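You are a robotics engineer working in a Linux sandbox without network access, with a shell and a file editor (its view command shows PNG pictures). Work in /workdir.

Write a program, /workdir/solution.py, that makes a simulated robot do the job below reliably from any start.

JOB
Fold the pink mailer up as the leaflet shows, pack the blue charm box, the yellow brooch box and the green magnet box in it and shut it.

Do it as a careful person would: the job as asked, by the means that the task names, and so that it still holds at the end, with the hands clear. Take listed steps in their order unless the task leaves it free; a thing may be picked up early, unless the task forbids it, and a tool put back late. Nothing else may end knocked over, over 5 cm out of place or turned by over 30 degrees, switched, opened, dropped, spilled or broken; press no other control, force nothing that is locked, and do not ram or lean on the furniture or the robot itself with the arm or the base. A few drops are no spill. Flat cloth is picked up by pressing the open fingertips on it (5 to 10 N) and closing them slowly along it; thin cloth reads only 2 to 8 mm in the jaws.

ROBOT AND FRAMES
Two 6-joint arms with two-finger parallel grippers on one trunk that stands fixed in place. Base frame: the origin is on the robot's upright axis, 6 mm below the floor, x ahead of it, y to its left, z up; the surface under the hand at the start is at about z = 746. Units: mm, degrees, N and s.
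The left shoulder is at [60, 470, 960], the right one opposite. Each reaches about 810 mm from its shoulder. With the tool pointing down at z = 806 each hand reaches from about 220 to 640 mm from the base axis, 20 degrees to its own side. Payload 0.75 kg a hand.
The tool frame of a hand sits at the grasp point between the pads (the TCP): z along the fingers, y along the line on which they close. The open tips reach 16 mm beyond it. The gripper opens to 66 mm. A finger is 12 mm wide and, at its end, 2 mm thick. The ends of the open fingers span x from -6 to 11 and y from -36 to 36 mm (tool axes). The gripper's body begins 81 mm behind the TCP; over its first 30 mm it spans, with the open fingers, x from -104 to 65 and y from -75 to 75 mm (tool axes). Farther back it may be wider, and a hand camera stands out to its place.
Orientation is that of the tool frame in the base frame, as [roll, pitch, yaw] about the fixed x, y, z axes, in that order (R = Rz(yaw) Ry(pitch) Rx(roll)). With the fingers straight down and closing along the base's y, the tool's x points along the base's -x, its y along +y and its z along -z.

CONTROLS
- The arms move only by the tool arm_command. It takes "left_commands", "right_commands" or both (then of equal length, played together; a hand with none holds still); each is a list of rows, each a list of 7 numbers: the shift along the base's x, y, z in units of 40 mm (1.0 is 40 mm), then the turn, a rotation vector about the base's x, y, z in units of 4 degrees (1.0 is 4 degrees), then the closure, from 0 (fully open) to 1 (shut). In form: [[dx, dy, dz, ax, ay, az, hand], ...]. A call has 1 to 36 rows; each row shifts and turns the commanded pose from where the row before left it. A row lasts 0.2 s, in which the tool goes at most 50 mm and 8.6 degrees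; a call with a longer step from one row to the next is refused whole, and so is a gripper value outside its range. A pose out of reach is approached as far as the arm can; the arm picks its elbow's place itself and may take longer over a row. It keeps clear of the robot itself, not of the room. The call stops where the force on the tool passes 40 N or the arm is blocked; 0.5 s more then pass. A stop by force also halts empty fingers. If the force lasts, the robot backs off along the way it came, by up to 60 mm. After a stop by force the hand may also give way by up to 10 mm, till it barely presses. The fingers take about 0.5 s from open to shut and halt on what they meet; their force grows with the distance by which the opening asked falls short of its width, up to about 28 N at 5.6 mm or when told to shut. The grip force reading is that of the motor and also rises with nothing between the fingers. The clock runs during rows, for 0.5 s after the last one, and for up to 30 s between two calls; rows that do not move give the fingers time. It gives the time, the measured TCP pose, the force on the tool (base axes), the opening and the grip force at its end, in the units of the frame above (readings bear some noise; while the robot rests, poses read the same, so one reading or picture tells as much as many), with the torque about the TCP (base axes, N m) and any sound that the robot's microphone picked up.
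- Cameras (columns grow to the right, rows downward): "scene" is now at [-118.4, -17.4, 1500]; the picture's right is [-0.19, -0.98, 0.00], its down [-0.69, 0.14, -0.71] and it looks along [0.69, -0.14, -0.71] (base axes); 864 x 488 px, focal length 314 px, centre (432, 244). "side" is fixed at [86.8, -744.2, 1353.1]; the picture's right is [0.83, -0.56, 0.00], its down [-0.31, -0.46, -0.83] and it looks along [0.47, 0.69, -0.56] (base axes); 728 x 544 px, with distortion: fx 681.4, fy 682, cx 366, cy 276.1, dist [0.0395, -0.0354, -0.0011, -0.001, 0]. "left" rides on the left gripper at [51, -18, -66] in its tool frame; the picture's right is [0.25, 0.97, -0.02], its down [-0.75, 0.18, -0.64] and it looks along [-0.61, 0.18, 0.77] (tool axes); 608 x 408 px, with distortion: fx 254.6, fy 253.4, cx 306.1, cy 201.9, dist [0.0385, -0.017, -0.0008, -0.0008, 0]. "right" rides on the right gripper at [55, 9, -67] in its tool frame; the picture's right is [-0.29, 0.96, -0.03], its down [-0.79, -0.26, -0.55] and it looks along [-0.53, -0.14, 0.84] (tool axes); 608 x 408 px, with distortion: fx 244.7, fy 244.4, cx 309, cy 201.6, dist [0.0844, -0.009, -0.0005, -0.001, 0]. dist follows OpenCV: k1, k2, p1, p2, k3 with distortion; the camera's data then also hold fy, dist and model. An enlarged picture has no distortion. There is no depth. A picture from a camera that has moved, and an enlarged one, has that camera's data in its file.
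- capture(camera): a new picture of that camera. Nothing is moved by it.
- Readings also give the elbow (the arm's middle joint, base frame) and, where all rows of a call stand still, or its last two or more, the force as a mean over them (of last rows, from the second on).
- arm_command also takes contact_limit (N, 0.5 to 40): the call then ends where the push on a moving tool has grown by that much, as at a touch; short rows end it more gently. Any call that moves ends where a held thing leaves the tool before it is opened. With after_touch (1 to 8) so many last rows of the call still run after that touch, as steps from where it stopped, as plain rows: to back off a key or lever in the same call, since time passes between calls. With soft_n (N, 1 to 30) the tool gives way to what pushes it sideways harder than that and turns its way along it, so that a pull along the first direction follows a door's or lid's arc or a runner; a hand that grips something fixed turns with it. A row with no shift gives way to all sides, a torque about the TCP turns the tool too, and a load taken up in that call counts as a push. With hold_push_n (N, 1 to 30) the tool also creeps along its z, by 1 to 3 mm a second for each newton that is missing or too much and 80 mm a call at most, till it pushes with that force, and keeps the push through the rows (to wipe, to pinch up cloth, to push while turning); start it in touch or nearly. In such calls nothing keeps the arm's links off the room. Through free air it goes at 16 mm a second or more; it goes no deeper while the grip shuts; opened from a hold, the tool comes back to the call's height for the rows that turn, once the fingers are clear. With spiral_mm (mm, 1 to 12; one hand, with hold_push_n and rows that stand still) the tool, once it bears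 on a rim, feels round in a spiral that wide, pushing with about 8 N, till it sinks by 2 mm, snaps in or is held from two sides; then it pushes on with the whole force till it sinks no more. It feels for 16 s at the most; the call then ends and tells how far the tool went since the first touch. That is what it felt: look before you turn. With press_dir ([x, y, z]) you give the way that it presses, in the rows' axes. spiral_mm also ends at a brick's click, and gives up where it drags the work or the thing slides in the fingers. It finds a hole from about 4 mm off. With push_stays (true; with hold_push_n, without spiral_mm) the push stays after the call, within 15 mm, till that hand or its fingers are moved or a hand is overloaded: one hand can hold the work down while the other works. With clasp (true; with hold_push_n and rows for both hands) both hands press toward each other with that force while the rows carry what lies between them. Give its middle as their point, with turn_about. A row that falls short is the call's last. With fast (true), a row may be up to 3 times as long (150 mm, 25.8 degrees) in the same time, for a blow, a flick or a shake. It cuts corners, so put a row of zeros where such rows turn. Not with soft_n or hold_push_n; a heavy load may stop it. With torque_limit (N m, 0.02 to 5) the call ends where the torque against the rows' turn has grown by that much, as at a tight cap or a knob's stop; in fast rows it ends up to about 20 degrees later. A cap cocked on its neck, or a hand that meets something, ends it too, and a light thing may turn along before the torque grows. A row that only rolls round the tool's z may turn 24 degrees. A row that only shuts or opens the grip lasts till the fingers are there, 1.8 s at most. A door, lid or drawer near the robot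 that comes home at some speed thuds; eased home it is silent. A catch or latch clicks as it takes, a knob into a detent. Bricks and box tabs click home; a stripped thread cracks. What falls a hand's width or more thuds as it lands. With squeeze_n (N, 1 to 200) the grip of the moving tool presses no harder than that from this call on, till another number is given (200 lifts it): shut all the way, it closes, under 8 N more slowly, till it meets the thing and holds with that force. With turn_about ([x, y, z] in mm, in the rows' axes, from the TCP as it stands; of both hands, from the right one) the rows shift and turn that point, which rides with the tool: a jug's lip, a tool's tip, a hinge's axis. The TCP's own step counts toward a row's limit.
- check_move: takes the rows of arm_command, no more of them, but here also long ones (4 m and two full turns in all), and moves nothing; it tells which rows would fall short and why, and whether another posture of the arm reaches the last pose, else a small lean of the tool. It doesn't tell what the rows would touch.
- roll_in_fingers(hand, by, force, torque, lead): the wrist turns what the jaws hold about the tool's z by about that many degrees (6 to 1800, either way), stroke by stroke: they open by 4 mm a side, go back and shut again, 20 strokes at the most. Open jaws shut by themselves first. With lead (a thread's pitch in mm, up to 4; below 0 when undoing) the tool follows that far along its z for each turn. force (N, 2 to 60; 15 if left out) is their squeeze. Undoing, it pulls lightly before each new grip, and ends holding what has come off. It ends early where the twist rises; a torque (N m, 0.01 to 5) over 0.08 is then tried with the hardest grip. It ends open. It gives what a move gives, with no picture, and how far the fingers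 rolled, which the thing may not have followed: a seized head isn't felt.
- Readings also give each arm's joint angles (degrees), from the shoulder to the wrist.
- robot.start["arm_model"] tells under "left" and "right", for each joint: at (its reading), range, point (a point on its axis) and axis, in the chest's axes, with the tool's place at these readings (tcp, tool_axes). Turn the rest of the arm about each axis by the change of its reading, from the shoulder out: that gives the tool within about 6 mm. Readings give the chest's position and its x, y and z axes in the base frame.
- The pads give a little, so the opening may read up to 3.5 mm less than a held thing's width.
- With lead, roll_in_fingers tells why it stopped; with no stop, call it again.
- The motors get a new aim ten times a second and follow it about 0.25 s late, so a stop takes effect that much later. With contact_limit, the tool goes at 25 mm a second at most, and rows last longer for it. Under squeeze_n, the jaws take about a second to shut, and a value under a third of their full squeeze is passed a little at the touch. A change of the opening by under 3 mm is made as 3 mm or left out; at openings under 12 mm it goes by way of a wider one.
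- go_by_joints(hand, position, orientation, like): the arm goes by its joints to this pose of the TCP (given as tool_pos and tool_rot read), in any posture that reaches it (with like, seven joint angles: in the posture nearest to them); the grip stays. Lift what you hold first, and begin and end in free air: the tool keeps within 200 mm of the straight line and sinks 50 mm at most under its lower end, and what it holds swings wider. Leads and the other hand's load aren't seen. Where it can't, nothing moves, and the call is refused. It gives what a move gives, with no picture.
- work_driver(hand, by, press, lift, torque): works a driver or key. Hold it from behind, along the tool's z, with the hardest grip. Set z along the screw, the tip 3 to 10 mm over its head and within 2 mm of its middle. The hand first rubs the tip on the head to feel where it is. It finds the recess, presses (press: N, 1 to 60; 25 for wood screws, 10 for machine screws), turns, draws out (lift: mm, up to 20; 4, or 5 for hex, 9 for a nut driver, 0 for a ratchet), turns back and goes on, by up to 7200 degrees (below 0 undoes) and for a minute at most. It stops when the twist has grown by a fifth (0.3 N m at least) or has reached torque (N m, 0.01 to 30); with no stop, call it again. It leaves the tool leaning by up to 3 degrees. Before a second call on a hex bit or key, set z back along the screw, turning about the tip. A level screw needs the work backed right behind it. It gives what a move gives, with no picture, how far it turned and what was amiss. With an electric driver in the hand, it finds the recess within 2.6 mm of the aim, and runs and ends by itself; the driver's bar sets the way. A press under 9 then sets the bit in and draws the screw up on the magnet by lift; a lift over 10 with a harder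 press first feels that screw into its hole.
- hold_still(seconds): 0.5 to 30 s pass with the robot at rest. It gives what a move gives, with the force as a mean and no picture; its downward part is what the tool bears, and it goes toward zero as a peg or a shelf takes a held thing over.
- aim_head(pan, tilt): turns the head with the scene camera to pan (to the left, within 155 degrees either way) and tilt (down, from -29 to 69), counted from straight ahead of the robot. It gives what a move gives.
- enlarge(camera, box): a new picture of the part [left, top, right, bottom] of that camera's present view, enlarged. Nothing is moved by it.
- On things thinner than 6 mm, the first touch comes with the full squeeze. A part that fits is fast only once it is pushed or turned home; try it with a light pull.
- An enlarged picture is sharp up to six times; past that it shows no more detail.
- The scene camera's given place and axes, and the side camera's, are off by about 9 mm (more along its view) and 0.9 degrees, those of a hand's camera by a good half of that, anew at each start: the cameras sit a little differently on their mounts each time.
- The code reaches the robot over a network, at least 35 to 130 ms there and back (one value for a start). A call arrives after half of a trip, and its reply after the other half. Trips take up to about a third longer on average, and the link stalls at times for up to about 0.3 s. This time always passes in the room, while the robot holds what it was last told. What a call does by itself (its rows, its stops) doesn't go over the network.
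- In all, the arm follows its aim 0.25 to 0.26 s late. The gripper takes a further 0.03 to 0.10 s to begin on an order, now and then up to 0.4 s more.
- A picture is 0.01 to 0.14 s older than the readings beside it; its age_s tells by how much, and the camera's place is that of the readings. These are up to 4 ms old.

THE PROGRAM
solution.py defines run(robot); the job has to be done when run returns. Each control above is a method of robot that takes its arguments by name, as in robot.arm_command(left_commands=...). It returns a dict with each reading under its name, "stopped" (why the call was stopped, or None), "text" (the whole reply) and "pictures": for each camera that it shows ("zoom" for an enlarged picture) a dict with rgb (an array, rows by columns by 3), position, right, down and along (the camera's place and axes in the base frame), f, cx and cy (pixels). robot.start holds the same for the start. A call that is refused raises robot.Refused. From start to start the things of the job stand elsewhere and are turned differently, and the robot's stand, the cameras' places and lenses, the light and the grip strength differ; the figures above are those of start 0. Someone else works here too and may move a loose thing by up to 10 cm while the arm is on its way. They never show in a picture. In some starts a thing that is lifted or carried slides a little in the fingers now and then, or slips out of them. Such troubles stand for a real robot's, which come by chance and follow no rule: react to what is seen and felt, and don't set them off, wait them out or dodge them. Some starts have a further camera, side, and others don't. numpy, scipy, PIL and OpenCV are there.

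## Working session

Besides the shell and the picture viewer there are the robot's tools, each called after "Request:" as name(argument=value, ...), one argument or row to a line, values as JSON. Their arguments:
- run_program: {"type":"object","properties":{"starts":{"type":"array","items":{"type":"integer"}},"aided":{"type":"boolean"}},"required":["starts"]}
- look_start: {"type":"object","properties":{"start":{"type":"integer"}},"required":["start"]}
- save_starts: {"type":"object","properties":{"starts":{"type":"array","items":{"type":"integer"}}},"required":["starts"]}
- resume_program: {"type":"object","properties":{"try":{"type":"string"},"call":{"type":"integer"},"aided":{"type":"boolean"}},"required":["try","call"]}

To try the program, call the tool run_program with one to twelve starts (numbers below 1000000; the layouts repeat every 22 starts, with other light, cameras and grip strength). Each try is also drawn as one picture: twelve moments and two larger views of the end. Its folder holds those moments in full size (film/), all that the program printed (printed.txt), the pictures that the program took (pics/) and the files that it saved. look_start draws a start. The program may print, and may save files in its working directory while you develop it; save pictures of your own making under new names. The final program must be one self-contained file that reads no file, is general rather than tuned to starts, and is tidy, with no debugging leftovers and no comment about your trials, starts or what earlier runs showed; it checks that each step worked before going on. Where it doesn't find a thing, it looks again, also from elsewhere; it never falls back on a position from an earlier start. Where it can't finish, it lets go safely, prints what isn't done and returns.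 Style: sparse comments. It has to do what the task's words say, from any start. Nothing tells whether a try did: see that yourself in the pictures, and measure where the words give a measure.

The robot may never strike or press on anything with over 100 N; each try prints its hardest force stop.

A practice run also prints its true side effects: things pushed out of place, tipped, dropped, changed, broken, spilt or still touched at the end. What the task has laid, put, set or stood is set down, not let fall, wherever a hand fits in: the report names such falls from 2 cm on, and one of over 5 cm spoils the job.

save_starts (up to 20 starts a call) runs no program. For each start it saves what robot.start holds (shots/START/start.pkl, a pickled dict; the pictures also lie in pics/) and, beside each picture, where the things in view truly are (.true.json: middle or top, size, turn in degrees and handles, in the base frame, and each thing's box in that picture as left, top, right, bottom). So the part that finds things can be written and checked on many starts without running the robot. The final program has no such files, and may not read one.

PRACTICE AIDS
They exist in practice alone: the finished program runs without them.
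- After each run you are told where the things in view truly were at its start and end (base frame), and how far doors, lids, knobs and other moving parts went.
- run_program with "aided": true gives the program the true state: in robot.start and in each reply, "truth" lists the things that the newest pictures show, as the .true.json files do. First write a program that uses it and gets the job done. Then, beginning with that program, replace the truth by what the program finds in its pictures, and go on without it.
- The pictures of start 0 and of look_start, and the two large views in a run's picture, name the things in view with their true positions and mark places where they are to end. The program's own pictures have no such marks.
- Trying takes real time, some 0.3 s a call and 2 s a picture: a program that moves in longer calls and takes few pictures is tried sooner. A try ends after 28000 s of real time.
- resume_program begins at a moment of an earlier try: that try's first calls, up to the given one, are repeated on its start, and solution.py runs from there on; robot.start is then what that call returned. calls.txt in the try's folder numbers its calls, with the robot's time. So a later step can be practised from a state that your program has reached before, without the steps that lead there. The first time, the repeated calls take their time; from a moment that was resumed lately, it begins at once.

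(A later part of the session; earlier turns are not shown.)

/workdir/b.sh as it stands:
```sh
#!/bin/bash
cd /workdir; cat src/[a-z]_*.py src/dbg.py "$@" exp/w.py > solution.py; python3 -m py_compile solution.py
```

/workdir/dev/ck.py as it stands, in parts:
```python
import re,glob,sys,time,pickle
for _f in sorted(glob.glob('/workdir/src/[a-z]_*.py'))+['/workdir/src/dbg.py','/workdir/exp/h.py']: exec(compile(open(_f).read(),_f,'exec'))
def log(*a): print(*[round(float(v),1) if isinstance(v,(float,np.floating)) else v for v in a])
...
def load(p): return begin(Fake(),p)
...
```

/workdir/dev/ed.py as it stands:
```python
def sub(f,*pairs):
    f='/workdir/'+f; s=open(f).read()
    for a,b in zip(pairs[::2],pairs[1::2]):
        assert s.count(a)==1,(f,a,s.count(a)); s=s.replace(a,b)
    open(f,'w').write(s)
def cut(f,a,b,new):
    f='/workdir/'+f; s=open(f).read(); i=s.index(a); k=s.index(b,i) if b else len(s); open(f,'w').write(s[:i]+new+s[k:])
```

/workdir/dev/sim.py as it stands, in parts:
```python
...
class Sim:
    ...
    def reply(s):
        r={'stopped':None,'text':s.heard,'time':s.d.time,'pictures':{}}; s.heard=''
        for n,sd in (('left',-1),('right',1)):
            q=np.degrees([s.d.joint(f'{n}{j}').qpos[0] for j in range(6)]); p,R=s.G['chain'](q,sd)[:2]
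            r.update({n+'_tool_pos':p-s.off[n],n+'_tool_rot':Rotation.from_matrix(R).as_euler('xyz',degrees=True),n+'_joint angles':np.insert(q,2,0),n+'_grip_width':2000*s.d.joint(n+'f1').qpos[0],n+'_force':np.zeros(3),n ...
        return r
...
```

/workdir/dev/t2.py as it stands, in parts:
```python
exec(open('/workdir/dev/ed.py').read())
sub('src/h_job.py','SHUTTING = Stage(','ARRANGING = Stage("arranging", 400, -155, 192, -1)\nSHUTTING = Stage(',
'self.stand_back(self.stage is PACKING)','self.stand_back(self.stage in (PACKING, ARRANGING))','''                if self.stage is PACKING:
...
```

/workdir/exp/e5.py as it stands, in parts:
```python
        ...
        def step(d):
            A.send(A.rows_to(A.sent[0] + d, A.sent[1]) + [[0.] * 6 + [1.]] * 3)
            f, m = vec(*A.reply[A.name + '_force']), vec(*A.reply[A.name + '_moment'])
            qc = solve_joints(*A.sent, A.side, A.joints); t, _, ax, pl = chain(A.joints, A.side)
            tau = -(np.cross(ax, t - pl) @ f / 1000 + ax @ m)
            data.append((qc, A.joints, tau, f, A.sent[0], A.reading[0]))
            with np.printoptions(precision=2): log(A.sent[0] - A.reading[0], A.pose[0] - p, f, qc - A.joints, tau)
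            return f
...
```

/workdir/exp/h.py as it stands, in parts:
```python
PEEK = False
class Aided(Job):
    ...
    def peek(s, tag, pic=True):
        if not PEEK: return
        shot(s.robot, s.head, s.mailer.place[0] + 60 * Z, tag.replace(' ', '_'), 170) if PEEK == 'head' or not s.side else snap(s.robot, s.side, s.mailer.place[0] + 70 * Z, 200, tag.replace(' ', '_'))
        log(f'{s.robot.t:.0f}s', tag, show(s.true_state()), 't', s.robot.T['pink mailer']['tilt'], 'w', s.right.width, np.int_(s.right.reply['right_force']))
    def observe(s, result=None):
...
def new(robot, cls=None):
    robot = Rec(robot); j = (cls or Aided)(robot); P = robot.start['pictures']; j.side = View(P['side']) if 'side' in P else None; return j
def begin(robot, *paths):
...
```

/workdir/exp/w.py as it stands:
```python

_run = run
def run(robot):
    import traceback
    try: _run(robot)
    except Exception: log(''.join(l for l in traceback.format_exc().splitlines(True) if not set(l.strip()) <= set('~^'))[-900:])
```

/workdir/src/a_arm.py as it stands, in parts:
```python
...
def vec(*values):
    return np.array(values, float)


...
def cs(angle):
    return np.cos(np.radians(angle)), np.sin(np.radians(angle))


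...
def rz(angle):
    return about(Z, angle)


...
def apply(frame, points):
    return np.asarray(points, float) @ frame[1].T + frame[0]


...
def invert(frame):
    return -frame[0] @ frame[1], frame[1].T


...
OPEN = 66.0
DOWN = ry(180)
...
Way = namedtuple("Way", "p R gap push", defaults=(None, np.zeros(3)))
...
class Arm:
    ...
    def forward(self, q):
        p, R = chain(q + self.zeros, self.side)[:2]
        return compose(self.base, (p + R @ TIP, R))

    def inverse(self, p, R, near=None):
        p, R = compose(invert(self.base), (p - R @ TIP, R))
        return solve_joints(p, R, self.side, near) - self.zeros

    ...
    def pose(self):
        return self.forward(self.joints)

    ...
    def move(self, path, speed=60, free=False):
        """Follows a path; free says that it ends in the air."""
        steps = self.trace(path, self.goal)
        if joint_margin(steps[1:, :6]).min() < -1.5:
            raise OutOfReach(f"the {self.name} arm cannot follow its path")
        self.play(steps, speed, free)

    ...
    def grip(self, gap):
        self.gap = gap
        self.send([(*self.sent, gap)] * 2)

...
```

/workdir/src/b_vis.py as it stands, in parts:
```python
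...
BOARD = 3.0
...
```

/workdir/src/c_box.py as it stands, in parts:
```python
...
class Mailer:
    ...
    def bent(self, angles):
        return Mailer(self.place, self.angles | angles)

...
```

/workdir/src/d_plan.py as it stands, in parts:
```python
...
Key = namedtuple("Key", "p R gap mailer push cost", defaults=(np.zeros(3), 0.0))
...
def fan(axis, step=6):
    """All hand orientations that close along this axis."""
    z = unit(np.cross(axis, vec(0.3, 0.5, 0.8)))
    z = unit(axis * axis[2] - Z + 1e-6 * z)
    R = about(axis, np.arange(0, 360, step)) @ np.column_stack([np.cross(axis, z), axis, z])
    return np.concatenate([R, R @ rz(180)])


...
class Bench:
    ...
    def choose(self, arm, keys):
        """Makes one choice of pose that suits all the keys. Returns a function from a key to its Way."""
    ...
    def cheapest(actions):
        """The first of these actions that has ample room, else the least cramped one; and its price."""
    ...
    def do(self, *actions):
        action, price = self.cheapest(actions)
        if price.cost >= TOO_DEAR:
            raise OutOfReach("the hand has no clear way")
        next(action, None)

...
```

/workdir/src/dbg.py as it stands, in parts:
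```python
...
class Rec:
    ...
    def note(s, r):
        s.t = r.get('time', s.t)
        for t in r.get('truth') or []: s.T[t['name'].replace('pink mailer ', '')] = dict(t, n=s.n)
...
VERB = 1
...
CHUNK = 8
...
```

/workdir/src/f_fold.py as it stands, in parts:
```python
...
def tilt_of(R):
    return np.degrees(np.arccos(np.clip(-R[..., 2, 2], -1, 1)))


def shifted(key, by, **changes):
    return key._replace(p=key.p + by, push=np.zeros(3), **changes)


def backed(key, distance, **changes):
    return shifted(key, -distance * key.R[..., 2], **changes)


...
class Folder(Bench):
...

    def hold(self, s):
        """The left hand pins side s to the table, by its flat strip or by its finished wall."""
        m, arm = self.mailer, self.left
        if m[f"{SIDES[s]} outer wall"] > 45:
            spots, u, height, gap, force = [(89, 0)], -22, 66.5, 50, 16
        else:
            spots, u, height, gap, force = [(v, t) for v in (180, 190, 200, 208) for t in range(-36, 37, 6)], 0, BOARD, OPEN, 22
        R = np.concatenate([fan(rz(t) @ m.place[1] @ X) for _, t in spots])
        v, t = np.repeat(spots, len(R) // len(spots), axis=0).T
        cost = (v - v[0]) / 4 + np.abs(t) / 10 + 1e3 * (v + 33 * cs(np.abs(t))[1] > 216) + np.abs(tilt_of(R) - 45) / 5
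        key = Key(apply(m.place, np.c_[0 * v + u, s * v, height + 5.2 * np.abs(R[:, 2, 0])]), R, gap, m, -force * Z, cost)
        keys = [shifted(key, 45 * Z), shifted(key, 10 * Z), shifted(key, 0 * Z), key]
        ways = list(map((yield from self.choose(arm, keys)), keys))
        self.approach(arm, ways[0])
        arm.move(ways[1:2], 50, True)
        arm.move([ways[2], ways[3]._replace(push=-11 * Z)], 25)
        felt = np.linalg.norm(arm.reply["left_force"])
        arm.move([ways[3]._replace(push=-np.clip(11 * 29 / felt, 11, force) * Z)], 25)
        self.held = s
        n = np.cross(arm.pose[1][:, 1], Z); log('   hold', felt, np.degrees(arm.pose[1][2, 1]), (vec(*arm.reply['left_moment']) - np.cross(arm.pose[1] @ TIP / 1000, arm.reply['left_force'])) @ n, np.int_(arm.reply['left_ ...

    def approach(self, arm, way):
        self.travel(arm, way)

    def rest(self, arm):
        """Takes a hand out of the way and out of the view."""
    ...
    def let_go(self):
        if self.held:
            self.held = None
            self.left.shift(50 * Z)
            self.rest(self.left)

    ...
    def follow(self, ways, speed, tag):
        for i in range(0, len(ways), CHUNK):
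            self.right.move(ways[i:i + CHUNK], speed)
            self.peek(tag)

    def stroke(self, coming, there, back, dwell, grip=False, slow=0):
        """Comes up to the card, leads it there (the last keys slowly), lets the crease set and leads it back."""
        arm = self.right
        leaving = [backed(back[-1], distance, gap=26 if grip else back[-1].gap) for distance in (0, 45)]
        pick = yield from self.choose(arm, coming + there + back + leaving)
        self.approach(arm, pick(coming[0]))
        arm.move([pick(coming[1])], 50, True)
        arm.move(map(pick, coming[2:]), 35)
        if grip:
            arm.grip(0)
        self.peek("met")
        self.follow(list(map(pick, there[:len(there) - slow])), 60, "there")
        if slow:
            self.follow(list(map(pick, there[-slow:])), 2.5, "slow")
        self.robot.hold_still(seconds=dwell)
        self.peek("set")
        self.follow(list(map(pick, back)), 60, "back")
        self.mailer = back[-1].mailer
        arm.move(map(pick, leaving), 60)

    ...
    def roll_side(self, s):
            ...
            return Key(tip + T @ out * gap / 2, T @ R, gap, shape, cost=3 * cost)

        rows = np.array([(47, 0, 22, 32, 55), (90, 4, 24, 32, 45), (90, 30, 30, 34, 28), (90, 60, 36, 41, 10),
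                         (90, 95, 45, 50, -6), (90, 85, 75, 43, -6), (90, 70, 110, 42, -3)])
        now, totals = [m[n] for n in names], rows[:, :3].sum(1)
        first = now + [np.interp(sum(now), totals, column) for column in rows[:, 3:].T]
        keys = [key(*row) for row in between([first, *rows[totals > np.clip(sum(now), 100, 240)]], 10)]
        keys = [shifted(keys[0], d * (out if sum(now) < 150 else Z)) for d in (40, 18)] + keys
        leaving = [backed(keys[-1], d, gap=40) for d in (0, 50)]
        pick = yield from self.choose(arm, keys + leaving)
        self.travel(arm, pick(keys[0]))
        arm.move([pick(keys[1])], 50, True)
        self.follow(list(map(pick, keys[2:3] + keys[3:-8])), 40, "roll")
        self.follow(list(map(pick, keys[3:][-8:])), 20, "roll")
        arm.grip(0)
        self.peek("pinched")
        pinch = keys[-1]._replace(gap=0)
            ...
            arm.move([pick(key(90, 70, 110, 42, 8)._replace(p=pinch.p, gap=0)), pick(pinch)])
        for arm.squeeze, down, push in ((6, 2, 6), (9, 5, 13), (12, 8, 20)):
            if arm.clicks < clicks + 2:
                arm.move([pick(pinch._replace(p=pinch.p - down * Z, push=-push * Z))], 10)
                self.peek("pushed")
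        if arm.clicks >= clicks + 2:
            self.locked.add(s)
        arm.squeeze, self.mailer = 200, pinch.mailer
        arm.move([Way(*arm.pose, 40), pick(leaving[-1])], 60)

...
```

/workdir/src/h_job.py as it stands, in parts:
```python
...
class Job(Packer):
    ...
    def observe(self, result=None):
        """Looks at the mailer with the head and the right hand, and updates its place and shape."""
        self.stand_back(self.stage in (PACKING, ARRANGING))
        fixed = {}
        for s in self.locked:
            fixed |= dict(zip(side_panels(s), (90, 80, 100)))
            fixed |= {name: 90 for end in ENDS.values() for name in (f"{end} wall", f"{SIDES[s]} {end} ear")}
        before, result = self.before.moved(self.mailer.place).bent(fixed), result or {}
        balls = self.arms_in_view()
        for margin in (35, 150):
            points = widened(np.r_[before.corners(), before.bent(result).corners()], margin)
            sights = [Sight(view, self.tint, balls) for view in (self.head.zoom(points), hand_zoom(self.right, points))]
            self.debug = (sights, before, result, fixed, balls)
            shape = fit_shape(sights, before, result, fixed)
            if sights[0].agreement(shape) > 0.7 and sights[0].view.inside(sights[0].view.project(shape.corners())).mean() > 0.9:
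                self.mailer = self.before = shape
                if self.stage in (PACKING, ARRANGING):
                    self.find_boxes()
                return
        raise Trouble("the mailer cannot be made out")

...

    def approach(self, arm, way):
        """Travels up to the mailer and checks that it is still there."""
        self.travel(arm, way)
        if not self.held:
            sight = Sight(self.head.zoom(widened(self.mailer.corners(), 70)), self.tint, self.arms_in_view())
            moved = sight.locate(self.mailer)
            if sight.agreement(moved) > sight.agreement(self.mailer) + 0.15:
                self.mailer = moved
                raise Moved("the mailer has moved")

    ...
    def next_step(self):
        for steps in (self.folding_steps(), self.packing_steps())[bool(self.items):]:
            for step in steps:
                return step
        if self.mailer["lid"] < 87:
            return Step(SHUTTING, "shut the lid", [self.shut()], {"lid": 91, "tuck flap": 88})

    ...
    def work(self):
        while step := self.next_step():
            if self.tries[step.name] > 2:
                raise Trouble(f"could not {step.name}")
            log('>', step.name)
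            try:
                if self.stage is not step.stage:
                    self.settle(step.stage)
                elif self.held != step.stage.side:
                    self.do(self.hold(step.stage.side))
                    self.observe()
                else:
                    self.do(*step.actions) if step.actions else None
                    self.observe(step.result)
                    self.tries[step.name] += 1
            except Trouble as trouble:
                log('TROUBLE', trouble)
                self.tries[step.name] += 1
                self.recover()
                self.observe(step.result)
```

```bash
cd /workdir && grep -h '   hold' runs/071_start*/log.txt | cut -c1-150; cat src/e_see.py
```

```text
   hold 19.28 0.33 -0.12 [ 2 -4 23] [ 0.5 -0.7 -0.5]
   hold 17.4 1.17 0.86 [ 1 -1 22] [-1.6  1.8 -3.3]
   hold 18.24 0.77 0.79 [ 5 -5 21] [-1.   2.6 -4.5]
   hold 16.81 0.88 0.87 [ 2 -3 23] [-1.4  1.7 -3.3]
   hold 16.82 0.96 0.57 [ 5 -5 21] [-2.2  2.5 -3.1]
   hold 19.12 0.34 -0.11 [-3  2 26] [ 1.1  0.7 -0.7]
   hold 16.84 0.28 0.11 [ 1 -4 25] [-1.1  0.1 -0.6]
   hold 15.78 1.07 0.59 [ 1 -2 19] [-1.8  2.5 -4.9]
   hold 15.54 0.13 -0.05 [ 0 -4 26] [-0.4  0.8 -0.2]
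   hold 17.11 0.16 0.05 [-4  2 29] [-0.9  0.4 -0.5]
   hold 20.06 0.13 0.16 [ 3 -6 20] [ 0.2 -0.6  0. ]
   hold 15.86 0.86 0.73 [-2  2 22] [-1.8  3.7 -4.7]
   hold 17.3 0.84 0.57 [-1  3 20] [-2.1  1.9 -2.7]
   hold 18.87 0.72 0.52 [-3  5 22] [-2.9  4.3 -5.2]
   hold 19.7 0.93 0.65 [-4  5 21] [-1.9  3.9 -4.9]
   hold 18.42 0.18 0.04 [ 5 -7 21] [-1.  -0.6  0.3]
   hold 18.18 1.21 0.86 [ 0  1 24] [-2.6  3.8 -4.5]
   hold 18.54 0.7 0.8 [-2  3 24] [-2.2  3.6 -4.9]
   hold 17.97 1.13 0.73 [-1  2 25] [-2.   2.1 -2.7]
   hold 17.57 0.93 0.81 [ 0  0 25] [-2.1  1.8 -2.7]
   hold 17.65 0.89 0.6 [ 1 -1 24] [-1.3  1.7 -2.6]
   hold 18.91 0.43 0.08 [ 0 -4 25] [-1.8  1.1 -0.5]
   hold 18.77 0.31 0.55 [-2 -2 25] [ 0.3 -0.7  0.1]
   hold 20.23 0.32 0.24 [  6 -10  22] [-0.1  0.7 -0.1]
   hold 18.09 1.11 0.99 [ 0 -1 23] [-2.4  2.5 -5.4]
# ---------------------------------------------------------------- seeing the mailer's shape

def rim_samples():
    """Short pieces of the panels' cut edges and creases: panel, middle, span and whether it is a crease."""
    rows = []
    for i, (name, panel) in enumerate(PANELS.items()):
        for a, b in zip(panel.outline, np.roll(panel.outline, -1, axis=0)):
            n = int(np.linalg.norm(b - a) / 7) + 1
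            for p in a + (b - a) * (np.arange(n)[:, None] + 0.5) / n:
                if not any(o.parent == name and (p - o.origin) @ o.out > -1.5 for o in PANELS.values()):
                    rows.append((i, p, (b - a) / n, abs((p - panel.origin) @ panel.out) < 0.1))
    return map(np.array, zip(*rows))


RIM_PANEL, RIM_MIDDLE, RIM_SPAN, RIM_CREASE = rim_samples()
OUTLINES = np.array([p.outline[np.minimum(np.arange(8), len(p.outline) - 1)] for p in PANELS.values()])
CHAINS = [("back wall", "lid"), ("lid", "tuck flap")] + [
    (f"{side} {a}", f"{side} inner wall") for side in SIDES.values() for a in ("outer wall", "wall top")]


class Sight:
    """Rates shapes of the mailer by how well they explain the pink area and the edges in one view."""

    def __init__(self, view, tint, balls):
        self.view = view
        pink = np.clip((blur(pinkness(view.rgb), 1) - np.mean(tint)) * 3 / (tint[1] - tint[0]), -1, 1)
        hidden = cv2.morphologyEx(robot_mask(view.rgb, 5, 1) & (pink < 0), cv2.MORPH_OPEN, np.ones((7, 7)))
        for centre, radius in balls:
            if (depth := (centre - view.frame[0]) @ view.frame[1][:, 2]) > 2 * radius + 20:
                cv2.circle(hidden, np.int32(view.project(centre)).tolist(), int(radius * view.focal[0] / depth) + 2, 1, -1)
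        known = 1 - np.float32(cv2.dilate(hidden, np.ones((9, 9))))
        self.pink = np.float32(pink * known)
        gy, gx = np.gradient(np.log(blur(view.rgb, 0.7) + 20), axis=(0, 1))
        tensor = np.dstack([(a * b).sum(2) * known for a, b in ((gy, gy), (gx, -2 * gy), (gx, gx))])
        tensor /= 12 * np.median(blur(tensor[..., 0] + tensor[..., 2], 2)[known > 0])
        self.edges, self.fine_edges = (np.dstack([blur(tensor, sigma) * sigma / 1.5, known]) for sigma in (3.5, 1.5))

    def silhouette(self, polygons):
        mask = np.zeros(self.pink.shape, np.uint8)
        for polygon in np.int32(polygons * 16):
            cv2.fillConvexPoly(mask, polygon, 1, cv2.LINE_8, 4)
        return mask

    def merit(self, mailer):
        p, R = map(np.array, zip(*map(mailer.frame, PANELS)))
        eye = self.view.frame[0]
        polygons = self.view.project(p[:, None] + OUTLINES @ np.swapaxes(R, 1, 2))
        points, spans = (np.einsum("nij,nj->ni", R[RIM_PANEL], v) for v in (RIM_MIDDLE, RIM_SPAN))
        points += p[RIM_PANEL]
        pixels = self.view.project(points)
        steps = self.view.project(points + spans) - pixels
        facing = (unit(eye - p) * R[..., 2]).sum(1)
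        normals = R[..., 2] * np.sign(facing)[:, None]
        sides = unit(np.roll(polygons, -1, axis=1) - polygons)[..., ::-1] * [1, -1] * np.sign(facing)[:, None, None]
        i, k = np.nonzero((points @ normals.T - (p * normals).sum(1) < -2)
                          & ((pixels[:, None] > polygons.min(1) - 4) & (pixels[:, None] < polygons.max(1) + 4)).all(2))
        depth = np.einsum("nej,nej->ne", pixels[i, None] - polygons[k], sides[k]).min(1)
        far = (np.cross(spans, R[RIM_PANEL, :, 2]) * (eye - points)).sum(1) < 0
        seen = np.where(far, np.clip(np.abs(facing) * 16 - 0.5, 0, 1)[RIM_PANEL], 1.0) * self.view.inside(pixels)
        np.minimum.at(seen, i, np.clip(-depth / 3 - 0.7, 0, 1))
        (x, y), found = unit(steps).T, sample(self.edges, pixels[None])[0].T
        energy = np.sqrt(np.abs(found[0] * x * x + found[1] * x * y + found[2] * y * y))
        worth = np.where(RIM_CREASE, 0.5, 1) * (np.log1p(energy) - np.where(RIM_CREASE, 0.3, 0.5))
        mask = self.silhouette(polygons)
        area = cv2.mean(self.pink, mask)[0] * cv2.countNonZero(mask)
        return area / 12 + (worth * seen * found[3]) @ np.linalg.norm(steps, axis=1)

    def locate(self, mailer):
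        """The mailer moved to where its silhouette fits best."""
        def coarse(image):
            return cv2.resize(np.float32(image), None, fx=0.25, fy=0.25, interpolation=cv2.INTER_AREA)

        options, pink = [mailer], np.pad(coarse(self.pink), 45)
        for swing in range(-30, 31, 5):
            m = mailer.shifted(0, 0, swing)
            for _ in range(2):
                polygons = np.array([self.view.project(apply(m.frame(n), o)) for n, o in zip(PANELS, OUTLINES)])
                peak = cv2.minMaxLoc(cv2.matchTemplate(pink, coarse(self.silhouette(polygons)), cv2.TM_CCORR))[3]
                middle = m.corners().mean(0)
                J = self.view.project(middle + np.eye(3)[:2]) - self.view.project(middle)
                m = m.shifted(*np.linalg.solve(J.T, 4 * (vec(*peak) - 45)), 0)
            options.append(m)
        return max(options, key=self.merit)

    def align(self, mailer, step):
        """Takes out the small error of a hand camera's aim."""
        best = self.merit(mailer)
        for change in np.r_[np.eye(2), -np.eye(2)].repeat(2, axis=0) * step:
            self.view.centre += change
            if (merit := self.merit(mailer)) > best:
                best = merit
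            else:
                self.view.centre -= change

    def agreement(self, mailer):
        """From -1 to 1: how much of this shape is pink, and how little of the band round it."""
        mask = self.silhouette(np.array([self.view.project(apply(mailer.frame(n), o)) for n, o in zip(PANELS, OUTLINES)]))
        kernel = np.ones((25, 25))
        band = 2.0 * mask - cv2.erode(mask, kernel) - cv2.dilate(mask, kernel)
        return (band * self.pink).sum() / (np.abs(band * self.pink).sum() + 1)


def fit_shape(sights, before, result, fixed=()):
    """The shape that is seen, given the shape before a step and the angles that this step was to give."""
    expected = {name: angle for name, angle in (before.angles | result).items() if name not in fixed}
    chains = [names for names in CHAINS if set(names) <= set(expected)]

    def merit(m):
        off = [(abs(m[name] - angle), name in result) for name, angle in expected.items()]
        doubt = sum(4 * np.log1p(d / 10) if free else 14 * np.log1p(d / 3) for d, free in off)
        return sum(sight.merit(m) for sight in sights) - doubt

    def along(m, names, changes):
        return max((m.bent({n: m[n] + s * d for n, s in zip(names, (1, -1))}) for d in changes), key=merit)

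    def polish(m, step):
        best = sights[0].merit(m)
        for change in np.r_[np.eye(3), -np.eye(3)] * [step, step, step / 2]:
            while (trial := sights[0].merit(m.shifted(*change))) > best:
                m, best = m.shifted(*change), trial
        for sight in sights[1:]:
            sight.align(m, min(step, 1))
        return m

    fits = []
    for m in [before.bent(result)] + [before] * bool(result):
        m = polish(sights[0].locate(m), 3)
        for name in expected:
            low = 0 if "wall" in name else -65
            m = along(m, [name], [0, *np.arange(low, 121, 5 if name in result else 8) - m[name]])
        for names in chains + [[name] for name in result if name in expected]:
            m = along(m, names, range(-24, 25, 4))
        fits.append(polish(m, 1.5))
    for sight in sights:
        sight.edges = sight.fine_edges
    m = max(fits, key=merit)
    for step in (3, 2, 1, 0.7):
        m = polish(m, step / 2)
        for names in [[name] for name in expected] + chains:
            m = along(m, names, [0, -step, step, expected[names[0]] - m[names[0]]])
    return m
```

```bash
cd /workdir && cat dev/ed.py && python3 - <<'E'
import sys; sys.path.insert(0,'dev')
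from ed import *
sub('src/f_fold.py','''        for i in range(0, len(ways), CHUNK):
            self.right.move(ways[i:i + CHUNK], speed)
            self.peek(tag)
''','''        """Leads the right hand along these ways, shifted by as much as the holding hand gives way."""
        for i in range(0, len(ways), CHUNK):
            part = ways[i:i + CHUNK]
            for _ in range(3):
                given = self.given()
                self.right.move([way._replace(p=way.p + given) for way in part], speed)
                self.peek(tag)
                if np.linalg.norm(self.given() - given) < 3:
                    break
                part = part[-1:]

    def given(self):
        self.left.note(self.right.reply)
        return np.clip(self.left.pose[0] - self.anchor, -25, 25) * [1, 1, 0] * FOLLOW
''')
sub('src/f_fold.py','''        arm.grip(0)
        self.peek("pinched")
        pinch = keys[-1]._replace(gap=0)
''','''        arm.grip(0)
        self.peek("pinched")
        pinch = shifted(keys[-1], self.given(), gap=0)
''')
sub('exp/h.py',"np.int_(s.right.reply['right_force']))","np.int_(s.right.reply['right_force']), 'L', (s.left.note(s.right.reply), s.left.pose[0] - s.anchor)[1], np.int_(s.right.reply['left_force']))")
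sub('src/h_job.py','''                self.mailer = self.before = shape
''','''                self.mailer = self.before = shape
                self.left.note(self.right.reply)
                self.anchor = self.left.pose[0]
''')
E
echo 'FOLLOW = 1' >> src/dbg.py
grep -n "def hand_zoom" -A14 src/b_vis.py
cat > exp/e1.py <<'E'
def run(robot):
    global CHUNK, VERB, PEEK; VERB = 1; CHUNK = 3; PEEK = True
    j = begin(robot, '071_start35/c332'); j.left.note(j.right.reply); j.anchor = j.left.pose[0]
    for _ in range(2):
        st = j.next_step(); j.do(*st.actions); j.peek('end'); j.observe(st.result)
E
./b.sh exp/h.py exp/e1.py
```

```text
def sub(f,*pairs):
    f='/workdir/'+f; s=open(f).read()
    for a,b in zip(pairs[::2],pairs[1::2]):
        assert s.count(a)==1,(f,a,s.count(a)); s=s.replace(a,b)
    open(f,'w').write(s)
def cut(f,a,b,new):
    f='/workdir/'+f; s=open(f).read(); i=s.index(a); k=s.index(b,i) if b else len(s); open(f,'w').write(s[:i]+new+s[k:])
245:def hand_zoom(arm, points):
246-    """An enlarged view of these points from a calibrated hand's camera."""
247-    arm.wide.frame = compose(arm.pose, arm.mount)
248-    view = View(arm.robot.enlarge(camera=arm.name, box=arm.wide.box(points))["pictures"]["zoom"])
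249-    view.frame = arm.wide.frame
250-    return view
251-
252-
253-def survey_poses(arm, blank):
254-    """Poses in reach, in varied postures, from which the hand camera sees the blank."""
255-    rng = np.random.default_rng(0)
256-    options = []
257-    for _ in range(4000):
258-        R = turn(vec(*rng.uniform(-45, 45, 2), 0)) @ rz(rng.uniform(-180, 180)) @ DOWN
259-        sight = R @ unit(vec(-0.25, 0, 1))
```

Request:
resume_program(
  try="071_start35",
  call=332,
  aided=true,
)

```text
start 35: the program ran to its end; ended at 1023 s after 58 calls; force stops 0; side effects: order tray was pushed out of place; mailer left side is still touched; mailer left inner is still touched; picture: runs/076_start35/film.png
truly, at the start (base frame, mm): pink mailer middle [353.0, -433.0, 751.0], turned -53.0 degrees; blue charm box middle [414.0, 86.0, 762.0], turned 133.0 degrees; pink mailer inside top [356.0, -430.0, 752.0], turned -53.0 degrees; yellow brooch box middle [371.0, 16.0, 762.0], turned 30.0 degrees; green magnet box middle [333.0, -46.0, 762.0], turned -44.0 degrees; white order tray middle [360.0, 26.0, 756.0], turned -29.0 degrees; apple doll arm middle [547.0, 88.0, 770.0], turned -104.0 degrees; red hat flower middle [609.0, 21.0, 767.0], turned -104.0 degrees; pink mailer left lid wing middle [429.0, -243.0, 751.0], turned to 0.0 degrees (shut 90.0, open 0.0); pink doll bodice middle [577.0, 159.0, 774.0], turned -104.0 degrees; pink mailer left front ear middle [215.0, -394.0, 751.0], turned to -0.0 degrees (shut 90.0, open 0.0); pink mailer left outer wall middle [278.0, -333.0, 751.0], turned to -0.0 degrees (shut 90.0, open 0.0); pink mailer left back ear middle [353.0, -289.0, 751.0], turned to 0.0 degrees (shut 90.0, open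 0.0); yellow doll collar middle [628.0, 82.0, 765.0], turned -104.0 degrees; pink mailer left wall top middle [256.0, -305.0, 751.0], turned to 0.0 degrees (shut 90.0, open 0.0); pink mailer front wall middle [283.0, -486.0, 751.0], turned to 0.0 degrees (shut 90.0, open 0.0)
truly, at the end (base frame, mm): pink mailer middle [442.0, -364.0, 890.0], turned 118.0 degrees; blue charm box middle [438.0, 197.0, 762.0], turned 162.0 degrees; pink mailer inside top [440.0, -367.0, 889.0], turned 118.0 degrees; yellow brooch box middle [434.0, 115.0, 762.0], turned 58.0 degrees; green magnet box middle [430.0, 41.0, 762.0], turned -15.0 degrees; pink mailer left inner wall middle [437.0, -437.0, 1039.0], turned to 58.9 degrees (shut 90.0, open 0.0); pink mailer left wall top middle [469.0, -435.0, 1030.0], turned to 24.8 degrees (shut 90.0, open 0.0); pink mailer left outer wall middle [467.0, -420.0, 999.0], turned to 9.0 degrees (shut 90.0, open 0.0); pink mailer left front ear middle [436.0, -377.0, 990.0], turned to 88.1 degrees (shut 90.0, open 0.0); pink mailer left back ear middle [433.0, -433.0, 961.0], turned to 89.0 degrees (shut 90.0, open 0.0); pink mailer left lid wing middle [367.0, -504.0, 960.0], turned to 1.2 degrees (shut 90.0, open 0.0); pink mailer front wall middle [415.0, -315.0, 923.0], turned to 89.2 degrees (shut 90.0, open 0.0); pink mailer back wall middle [408.0, -415.0, 873.0], turned to 90.9 degrees (shut 90.0, open 0.0); pink mailer lid middle [342.0, -457.0, 869.0], turned to -52.9 degrees (shut 90.0, open 0.0); white order tray middle [419.0, 118.0, 756.0], turned -1.0 degrees; pink mailer right inner wall middle [389.0, -327.0, 824.0], turned to 99.3 degrees (shut 90.0, open 0.0)
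truly, parts that move: pink mailer left lid wing turns from 90 (shut) to 0 (open) degrees: 0 at the start, 0 to 1.3 on the way, 1.2 at the end; pink mailer left front ear turns from 90 (shut) to 0 (open) degrees: -0 at the start, -0 to 90.2 on the way, 88.1 at the end; pink mailer left outer wall turns from 90 (shut) to 0 (open) degrees: -0 at the start, -1.8 to 90.5 on the way, 9 at the end; pink mailer left back ear turns from 90 (shut) to 0 (open) degrees: 0 at the start, 0 to 90.5 on the way, 89 at the end; pink mailer left wall top turns from 90 (shut) to 0 (open) degrees: 0 at the start, 0 to 60.9 on the way, 24.8 at the end; pink mailer front wall turns from 90 (shut) to 0 (open) degrees: 0 at the start, 0 to 90.6 on the way, 89.2 at the end; pink mailer right outer wall turns from 90 (shut) to 0 (open) degrees: 89.7 at the start, 89.6 to 89.7 on the way, 89.6 at the end; pink mailer right inner wall turns from 90 (shut) to 0 (open) degrees: 99.3 at the start, 99.3 to 99.3 on the way, 99.3 at the end
```

```bash
cd /workdir && sed 's/ lid=-[0-9]*//; s/ [LR]w=[0-9]*//g; s/ tuck=[0-9]*//' runs/076_start35/log.txt | cut -c1-190
```

```text
   plan r 42@-92 42@-92 42@-92 10@-165 31@123 23@129 19@-110
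951s met (417,-216) y-167 Lt=11 Li=36 t 0 w 1.8 [-8  2  4] L [-0.2  0.3 -0.5] [0 0 2]
953s there (419,-216) y-167 Lo=11 Lt=13 Li=43 t 2 w 1.8 [10  0 -4] L [-0.2  0.3 -0.5] [0 1 2]
956s there (416,-205) y-167 Lo=26 Lt=12 Li=55 t 5 w 1.8 [-7 -5  1] L [-0.3  0.5 -0.9] [0 2 2]
959s there (415,-204) y-167 Lo=70 Lt=10 Li=49 t 1 w 1.8 [-6 -7  1] L [-0.3  0.5 -0.9] [0 1 2]
963s set (415,-205) y-167 Lo=70 Lt=10 Li=49 t 1 w 1.8 [-6 -7  1] L [-0.3  0.5 -0.9] [0 1 2]
966s back (415,-208) y-167 Lo=50 Lt=5 Li=36 t 1 w 1.8 [10  4 -2] L [-0.3  0.5 -1. ] [0 1 3]
969s back (417,-213) y-167 Lo=43 Lt=2 Li=28 t 1 w 1.8 [-1  1  2] L [-0.4  0.5 -1. ] [0 0 1]
971s end (416,-212) y-167 Lo=43 Li=28 t 0 w 26.2 [ 0  1 -7] L [-0.4  0.5 -1. ] [0 0 1]
  c354 975s/74 (418,-213) y-168 Lo=38 Lt=6 Li=20 ERR [ 2.4 -0.7]
   plan r 55@-78 52@-78 39@-78 15@-78 6@102 6@102 5@102 3@102
985s roll (414,-205) y-166 Lo=51 Li=28 t 0 w 65.8 [ 9 -3 -5] L [0. 0. 0.] [0 0 3]
987s roll (413,-205) y-168 Lo=72 Lt=4 Li=34 t 0 w 65.8 [ 9 -3 -3] L [0. 0. 0.] [0 0 2]
990s roll (413,-204) y-168 Lo=86 Lt=7 Li=43 t 0 w 65.8 [11  0 -2] L [0. 0. 0.] [0 0 2]
992s roll (413,-204) y-168 Lt=13 Li=62 t 0 w 65.8 [-1 -2 -2] L [-0.   0.  -0.1] [0 0 2]
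994s roll (414,-204) y-168 Lt=13 Li=100 t 0 w 65.8 [-5 -3  3] L [-0.   0.  -0.1] [0 0 2]
996s roll (414,-205) y-168 Lt=10 Li=134 t 0 w 42.0 [-8 -5  3] L [-0.   0.  -0.1] [0 0 2]
998s roll (416,-212) y-168 Lt=18 Li=135 t 0 w 30.2 [1 1 0] L [-0.   0.  -0.1] [0 0 2]
1000s roll (416,-212) y-167 Lt=34 Li=131 t 0 w 18.5 [ 7  5 -2] L [-0.   0.  -0.1] [0 1 2]
   ! 41 ['stopped in row 4 (right hand): the held thing left the tool; the commanded pose is now the measured one']
   stop [-0.6, 1.6, -0.5] [-2.6, -1.5, 0.1]
1005s roll (416,-213) y-167 Lt=52 Li=123 t 0 w 12.2 [-2 -1  0] L [ 0.4  0.4 -0.3] [0 1 0]
1006s pinched (416,-212) y-167 Lt=57 Li=123 t 0 w 8.0 [4 2 0] L [-2.6  0.2 -6.9] [-3  4  2]
1008s pushed (416,-212) y-167 Lt=60 Li=120 t 0 w 9.0 [ 7  1 12] L [-2.6  0.3 -6.9] [-3  5  3]
1010s pushed (415,-212) y-167 Lt=60 Li=119 t 0 w 9.2 [ 8  2 13] L [-2.6  0.3 -6.9] [-3  4  2]
1012s pushed (415,-212) y-168 Lt=61 Li=119 t 0 w 9.0 [ 7  3 20] L [-2.6  0.3 -6.9] [-3  5  3]
1016s end (428,-221) y-167 Lt=38 Li=109 t 32 w 38.5 [ 0  0 -7] L [-2.6  0.3 -7. ] [-3  4  2]
Traceback (most recent call last):
  File "solution.py", line 2028, in run
    try: _run(robot)
  File "solution.py", line 2023, in run
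    st = j.next_step(); j.do(*st.actions); j.peek('end'); j.observe(st.result)
  File "solution.py", line 1987, in observe
    super().observe(result)
  File "solution.py", line 1683, in observe
    raise Trouble("the mailer cannot be made out")
<run_path>.Trouble: the mailer cannot be made out
```

```bash
cd /workdir && cat dev/ck.py r.sh | head -40; cat > dev/t.py <<'E'
from ck import *
import glob,re
for d in sorted(glob.glob('/workdir/runs/071_*')):
    log=open(d+'/log.txt').read(); print(d[-7:])
    prev=None
    for f in sorted(glob.glob(d+'/c*.pkl'),key=lambda f:int(re.findall(r'c(\d+)\.pkl',f)[0])):
        c=f.split('/')[-1][:-4]; j=load(d.split('/')[-1]+'/'+c)
        if j.held!=-1: continue
        name=re.findall(r'> (.*)',log[:log.index(' '+c+' ')])[-1]
        j.left.note(j.right.reply); p=apply(invert(j.mailer.place),j.left.pose[0])
        print('  ',c,name[:28].ljust(28),np.int_(j.right.reply['left_force']),np.round(p),np.int_(j.mailer.place[0][:2]),round(j.mailer.heading), round(float(tilt_of(j.left.pose[1]))))
E
./r.sh
```

```text
import re,glob,sys,time,pickle
for _f in sorted(glob.glob('/workdir/src/[a-z]_*.py'))+['/workdir/src/dbg.py','/workdir/exp/h.py']: exec(compile(open(_f).read(),_f,'exec'))
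def log(*a): print(*[round(float(v),1) if isinstance(v,(float,np.floating)) else v for v in a])
class Fake:
    start={}; Refused=Exception
def load(p): return begin(Fake(),p)
sys.path.insert(0,'/workdir/dev'); from util import sheet
def mk(d):
    v=View.__new__(View); v.rgb=np.float32(d['rgb']); v.frame,v.focal,v.centre=d['frame'],d['focal'],d['centre']; v.dist=d.get('dist',np.zeros(5)); v.size=vec(*v.rgb.shape[1::-1]); return v
#!/bin/bash
cd /workdir; python3 ${1:-dev/t.py} "${@:2}" 2>&1 | grep -v '^  File\|~~\|\^^'
start22
   c225 prise the left inner wall    [8 0 2] [ -62. -643.  249.] [ 405 -160] -168 0
   c238 prise the left inner wall    [-2  1 21] [-21. -93.  65.] [ 405 -161] -168 41
   c249 fold the left back ear       [-2  1 19] [-17. -94.  65.] [ 408 -161] -168 41
   c260 fold the left back ear       [ 2 -1 21] [-18. -94.  65.] [ 409 -161] -167 41
   c271 fold the left front ear      [ 2 -1 20] [-19. -94.  65.] [ 408 -161] -167 41
   c282 raise the left outer wall    [ 0 -1 20] [-19. -97.  62.] [ 411 -163] -165 41
   c292 roll the left inner wall in  [1 0 1] [ -12. -110.   26.] [ 409 -164] -166 38
   c303 fold the left lid wing       [0 0 2] [  -7. -107.   25.] [ 413 -159] -165 37
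   c314 fold the left lid wing       [0 0 2] [ -12. -103.   24.] [ 408 -155] -165 37
   c325 fold the right lid wing      [0 0 2] [  13. -105.   23.] [ 433 -150] -164 37
   c337 fold the tuck flap           [0 0 2] [  13. -105.   23.] [ 433 -151] -164 37
   c358 shut the lid                 [7 0 1] [  83. -678.  249.] [ 399 -199] 179 0
   c377 shut the lid                 [9 0 1] [  68. -683.  251.] [ 386 -203] 179 0
   c396 shut the lid                 [8 0 1] [  66. -683.  250.] [ 374 -203] 178 0
start23
   c326 prise the left inner wall    [8 0 1] [ -63. -642.  251.] [ 404 -159] -168 0
   c339 prise the left inner wall    [-1  2 20] [-21. -92.  65.] [ 404 -159] -168 41
   c350 fold the left back ear       [-1  0 19] [-19. -94.  64.] [ 405 -160] -168 41
   c361 fold the left back ear       [ 0  0 20] [-19. -94.  64.] [ 405 -160] -168 41
   c372 fold the left front ear      [-1  0 20] [-20. -94.  64.] [ 404 -160] -168 41
   c383 raise the left outer wall    [0 0 2] [ -12. -109.   24.] [ 404 -161] -168 37
   c394 roll the left inner wall in  [-2  3  3] [ -13. -108.   21.] [ 401 -159] -168 37
   c405 fold the left lid wing       [-3  3  3] [  -7. -108.   20.] [ 406 -157] -168 37
   c416 fold the right lid wing      [-2  3  1] [  13. -107.   18.] [ 432 -150] -164 37
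   c429 fold the left lid wing       [-2  3  2] [   5. -100.   18.] [ 424 -144] -163 36
start26
   c328 prise the left inner wall    [7 0 0] [ -53. -638.  249.] [ 405 -155] -168 0
   c339 fold the left back ear       [ 0  0 19] [-19. -94.  65.] [ 408 -156] -168 41
   c353 prise the left inner wall    [ 0  0 20] [-19. -95.  64.] [ 408 -156] -168 41
   c364 fold the left back ear       [ 0  0 20] [-19. -95.  63.] [ 408 -156] -168 41
   c375 fold the left front ear      [ 0  0 20] [-19. -95.  63.] [ 407 -157] -168 41
   c386 raise the left outer wall    [0 0 2] [  -9. -110.   24.] [ 408 -156] -169 37
   c397 roll the left inner wall in  [1 0 1] [  -8. -109.   21.] [ 406 -155] -169 37
   c408 fold the left lid wing       [0 0 1] [  -4. -107.   20.] [ 412 -152] -168 37
   c420 fold the right lid wing      [0 0 2] [   5. -105.   20.] [ 426 -146] -164 37
   c431 fold the tuck flap           [0 0 2] [   6. -104.   20.] [ 427 -145] -164 37
   c452 shut the lid                 [7 0 0] [  84. -682.  251.] [ 401 -201] 179 0
   c471 shut the lid                 [4 0 0] [  82. -680.  250.] [ 388 -203] 178 0
   c490 shut the lid                 [ 7 -1  0] [ 114. -678.  251.] [ 374 -205] 174 0
start29
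   c233 prise the left inner wall    [9 0 1] [ -60. -640.  251.] [ 406 -157] -168 0
   c244 fold the left back ear       [ 0  1 20] [-16. -95.  64.] [ 409 -158] -168 41
   c255 fold the left back ear       [ 0  0 20] [-17. -96.  64.] [ 409 -159] -168 41
   c268 prise the left inner wall    [-1  2 20] [-17. -96.  63.] [ 409 -159] -168 41
   c279 fold the left front ear      [ 0  2 19] [-18. -96.  63.] [ 407 -159] -168 41
   c290 raise the left outer wall    [0 0 2] [ -10. -109.   24.] [ 406 -158] -168 37
   c301 roll the left inner wall in  [ 1 -2  3] [ -10. -106.   20.] [ 404 -155] -168 37
   c312 fold the left lid wing       [0 0 4] [  -6. -103.   18.] [ 407 -151] -168 36
   c323 fold the right lid wing      [0 0 3] [   7. -104.   17.] [ 419 -149] -169 36
   c334 fold the left lid wing       [0 0 2] [   4. -101.   17.] [ 418 -146] -167 36
   c345 fold the tuck flap           [ 0 -1  1] [   5. -100.   17.] [ 419 -144] -167 36
   c366 shut the lid                 [9 0 0] [ -50. -638.  252.] [ 400 -155] -169 0
   c385 shut the lid                 [8 0 1] [ -64. -642.  251.] [ 389 -160] -169 0
   c404 shut the lid                 [9 0 1] [ -40. -645.  250.] [ 377 -163] -172 0
   c423 fold the left lid wing       [9 0 2] [ -23. -646.  251.] [ 365 -163] -175 0
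   c428 fold the left lid wing       [ 2 -1 24] [-20. -91.  67.] [ 365 -163] -175 42
start35
   c285 prise the left inner wall    [9 0 0] [ -67. -704.  249.] [ 415 -218] -168 0
   c299 prise the left inner wall    [ 0 -1 20] [-19. -94.  63.] [ 415 -218] -168 41
   c310 fold the left back ear       [ 2 -3 20] [-16. -95.  62.] [ 418 -219] -168 41
   c321 fold the left back ear       [ 1 -2 19] [-17. -96.  62.] [ 418 -219] -168 40
   c332 fold the left front ear      [0 2 3] [ -11. -112.   19.] [ 419 -220] -167 36
   c343 raise the left outer wall    [0 0 3] [ -14. -106.   18.] [ 415 -214] -167 36
```

```bash
cd /workdir && python3 - <<'E'
import sys; sys.path.insert(0,'dev')
from ed import *
cut('src/f_fold.py','    def hold(self, s):','    def approach(self, arm, way):','''    def hold(self, s):
        """The left hand pins side s to the table, by its flat strip or with the fingers laid over its wall."""
        m, arm = self.mailer, self.left
        if s in self.locked:
            spots, u, height, gap, tilt, inward = [(89, 0)], -22, 66.5, 50, 62, 0.15
        else:
            spots = [(v, t) for v in (183, 193, 203, 211) for t in range(-36, 37, 6)]
            u, height, gap, tilt, inward = 0, BOARD, OPEN, 45, 0
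        over = 18 if s in self.locked and not self.items else 0
        R = np.concatenate([fan(rz(t) @ m.place[1] @ X) for _, t in spots])
        v, t = np.repeat(spots, len(R) // len(spots), axis=0).T
        cost = (v - v[0]) / 4 + np.abs(t) / 10 + 1e3 * (v + 33 * cs(np.abs(t))[1] > 219) + np.abs(tilt_of(R) - tilt) * (0.2 + 4 * inward)
        p = apply(m.place, np.c_[0 * v + u, s * v, 0 * v + height]) + over * R[..., 2]
        key = Key(p + (5.2 + over / 4) * np.sign(R[:, 2, :1]) * R[..., 0], R, gap, m, -22 * m.place[1] @ (Z + s * inward * Y), cost)
        keys = [shifted(key, 45 * Z), shifted(key, 10 * Z), shifted(key, 0 * Z), key]
        ways = list(map((yield from self.choose(arm, keys)), keys))
        self.approach(arm, ways[0])
        arm.move(ways[1:2], 50, True)
        arm.move([ways[2], ways[3]._replace(push=key.push / 2)], 25)
        felt = np.linalg.norm(arm.reply["left_force"])
        arm.move([ways[3]._replace(push=key.push * np.clip(14.5 / felt, 0.5, 1))], 25)
        self.held = s
        log('   hold', felt, np.int_(arm.reply['left_force']), arm.pose[0] - ways[3].p)

''')
sub('src/f_fold.py',"leaving = [backed(keys[-1], d, gap=40) for d in (0, 50)]","leaving = [backed(keys[-1], d, gap=56) for d in (0, 50)]","arm.move([Way(*arm.pose, 40), pick(leaving[-1])], 60)","arm.move([Way(*arm.pose, 56), pick(leaving[-1])], 60)")
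sub('src/h_job.py','''                elif self.held != step.stage.side:
''','''                elif self.held and self.right.reply["left_force"][2] < 9:
                    log('HOLD LOST')
                    self.let_go()
                    self.observe()
                elif self.held != step.stage.side:
''')
E
cat > dev/t.py <<'E'
from ck import *
for c in ('071_start22/c225','071_start35/c285','071_start22/c292','071_start29/c301'):
    j=load(c); j.held=None; j.left.goal=j.left.inverse(vec(330,480,250),DOWN)
    st=j.next_step(); a=j.hold(-1); pr=next(a); p,R=j.left.forward(pr.joints)
    print(c,st.name,round(pr.cost),apply(invert(j.mailer.place),p),tilt_of(R).round(),R[2,0].round(2),pr.joints)
    j.left.goal,j.left.gap=pr.joints,pr.gap; seen=set()
    while (s:=j.next_step()) and s.name not in seen and s.stage is st.stage:
        seen.add(s.name); print('    ',s.name,round(j.cheapest(s.actions)[1].cost)); j.mailer=j.mailer.bent(s.result)
E
./r.sh
```

```text
071_start22/c225 prise the left inner wall 2 [-22.   -68.56  65.9 ] 60.0 -0.87 [  47.46   46.02   85.82  109.66   27.22 -123.79]
     prise the left inner wall 1
     fold the left back ear 15
     fold the left front ear 1
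     raise the left outer wall 4
     roll the left inner wall in 4
071_start35/c285 prise the left inner wall 3 [-22.   -68.56  65.9 ] 60.0 -0.87 [  52.73   52.98   70.28   97.87   20.94 -103.63]
     prise the left inner wall 1
     fold the left back ear 51
     fold the left front ear 1
     raise the left outer wall 2
     roll the left inner wall in 4
071_start22/c292 fold the left lid wing 2 [-22.   -68.56  65.9 ] 60.0 -0.87 [  48.08   46.19   85.44  111.57   25.64 -124.35]
     fold the left lid wing 19
     fold the right lid wing 54
     fold the tuck flap 5
071_start29/c301 fold the left lid wing 2 [-22.   -68.56  65.9 ] 60.0 -0.87 [  50.6    46.38   84.79  105.23   25.   -123.78]
     fold the left lid wing 58
     fold the right lid wing 54
     fold the tuck flap 6
```

```bash
cd /workdir && cat > exp/e1.py <<'E'
def run(robot):
    global CHUNK, VERB, PEEK, FOLLOW; VERB = 1; CHUNK = 5; PEEK = True; FOLLOW = 0
    j = begin(robot, '071_start35/c332'); j.left.note(j.right.reply); j.anchor = j.left.pose[0]
    j.packed = True; j.work()
E
./b.sh exp/h.py exp/e1.py
cat > p.sh <<'E'
#!/bin/bash
# peek log, changes only
cd /workdir/runs; d=${1:-$(ls | sort | tail -1)}; python3 - $d <<'P'
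import sys,re
old={}
for l in open(sys.argv[1]+'/log.txt'):
    l=l.rstrip(); new={k:int(v) for k,v in re.findall(r' (\w+)=(-?\d+)',l)}
    if new:
        l=re.sub(r' (\w+)=(-?\d+)',lambda m:m[0] if abs(int(m[2])-old.get(m[1],0))>3 else '',l); old={k:(v if abs(v-old.get(k,0))>3 else old.get(k,0)) for k,v in new.items()}
    print(re.sub(r' +',' ',re.sub(r'^\d+s | t 0|(?<=\d)\.\d*(?=[ \]])','',l) if not l.startswith('  c') else l)[:170])
P
E
chmod +x p.sh
```

```text
(no output)
```

Request:
resume_program(
  try="071_start35",
  call=332,
  aided=true,
)

```text
start 35: the program ran to its end; ended at 1650 s after 351 calls; force stops 3, the hardest at 40 N; side effects: order tray was pushed out of place; mailer right roll is still touched; mailer front is still touched; picture: runs/077_start35/film.png
truly, at the start (base frame, mm): pink mailer middle [353.0, -433.0, 751.0], turned -53.0 degrees; blue charm box middle [414.0, 86.0, 762.0], turned 133.0 degrees; pink mailer inside top [356.0, -430.0, 752.0], turned -53.0 degrees; yellow brooch box middle [371.0, 16.0, 762.0], turned 30.0 degrees; green magnet box middle [333.0, -46.0, 762.0], turned -44.0 degrees; white order tray middle [360.0, 26.0, 756.0], turned -29.0 degrees; apple doll arm middle [547.0, 88.0, 770.0], turned -104.0 degrees; red hat flower middle [609.0, 21.0, 767.0], turned -104.0 degrees; pink mailer left lid wing middle [429.0, -243.0, 751.0], turned to 0.0 degrees (shut 90.0, open 0.0); pink doll bodice middle [577.0, 159.0, 774.0], turned -104.0 degrees; pink mailer left front ear middle [215.0, -394.0, 751.0], turned to -0.0 degrees (shut 90.0, open 0.0); pink mailer left outer wall middle [278.0, -333.0, 751.0], turned to -0.0 degrees (shut 90.0, open 0.0); pink mailer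 left back ear middle [353.0, -289.0, 751.0], turned to 0.0 degrees (shut 90.0, open 0.0); yellow doll collar middle [628.0, 82.0, 765.0], turned -104.0 degrees; pink mailer left wall top middle [256.0, -305.0, 751.0], turned to 0.0 degrees (shut 90.0, open 0.0); pink mailer front wall middle [283.0, -486.0, 751.0], turned to 0.0 degrees (shut 90.0, open 0.0)
truly, at the end (base frame, mm): pink mailer middle [429.0, -148.0, 751.0], turned 137.0 degrees; blue charm box middle [438.0, 197.0, 762.0], turned 162.0 degrees; pink mailer inside top [426.0, -151.0, 753.0], turned 137.0 degrees; yellow brooch box middle [434.0, 115.0, 762.0], turned 58.0 degrees; green magnet box middle [430.0, 41.0, 762.0], turned -15.0 degrees; pink mailer right wall top middle [362.0, -86.0, 813.0], turned to 95.2 degrees (shut 90.0, open 0.0); pink mailer right inner wall middle [365.0, -89.0, 782.0], turned to 84.1 degrees (shut 90.0, open 0.0); pink mailer right outer wall middle [360.0, -84.0, 782.0], turned to 89.6 degrees (shut 90.0, open 0.0); pink mailer right lid wing middle [351.0, -111.0, 865.0], turned to 91.1 degrees (shut 90.0, open 0.0); pink mailer front wall middle [467.0, -106.0, 782.0], turned to 90.1 degrees (shut 90.0, open 0.0); pink mailer lid middle [395.0, -183.0, 869.0], turned to 7.0 degrees (shut 90.0, open 0.0); pink mailer back wall middle [391.0, -189.0, 783.0], turned to 90.7 degrees (shut 90.0, open 0.0); pink mailer tuck flap middle [419.0, -157.0, 929.0], turned to 68.6 degrees (shut 90.0, open 0.0); pink mailer left wall top middle [495.0, -209.0, 815.0], turned to 80.7 degrees (shut 90.0, open 0.0); pink mailer left inner wall middle [492.0, -206.0, 785.0], turned to 98.6 degrees (shut 90.0, open 0.0); pink mailer left lid wing middle [471.0, -222.0, 866.0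], turned to 89.8 degrees (shut 90.0, open 0.0)
truly, parts that move: pink mailer left lid wing turns from 90 (shut) to 0 (open) degrees: 0 at the start, 0 to 151.2 on the way, 89.8 at the end; pink mailer left front ear turns from 90 (shut) to 0 (open) degrees: -0 at the start, -0 to 90.1 on the way, 89.5 at the end; pink mailer left outer wall turns from 90 (shut) to 0 (open) degrees: -0 at the start, -2.9 to 90.4 on the way, 89.6 at the end; pink mailer left back ear turns from 90 (shut) to 0 (open) degrees: 0 at the start, 0 to 90.7 on the way, 89.5 at the end; pink mailer left wall top turns from 90 (shut) to 0 (open) degrees: 0 at the start, 0 to 98.8 on the way, 80.7 at the end; pink mailer front wall turns from 90 (shut) to 0 (open) degrees: 0 at the start, 0 to 90.5 on the way, 90.1 at the end; pink mailer right outer wall turns from 90 (shut) to 0 (open) degrees: 89.7 at the start, 89.5 to 90.4 on the way, 89.6 at the end; pink mailer right inner wall turns from 90 (shut) to 0 (open) degrees: 99.3 at the start, 83.8 to 99.3 on the way, 84.1 at the end
```

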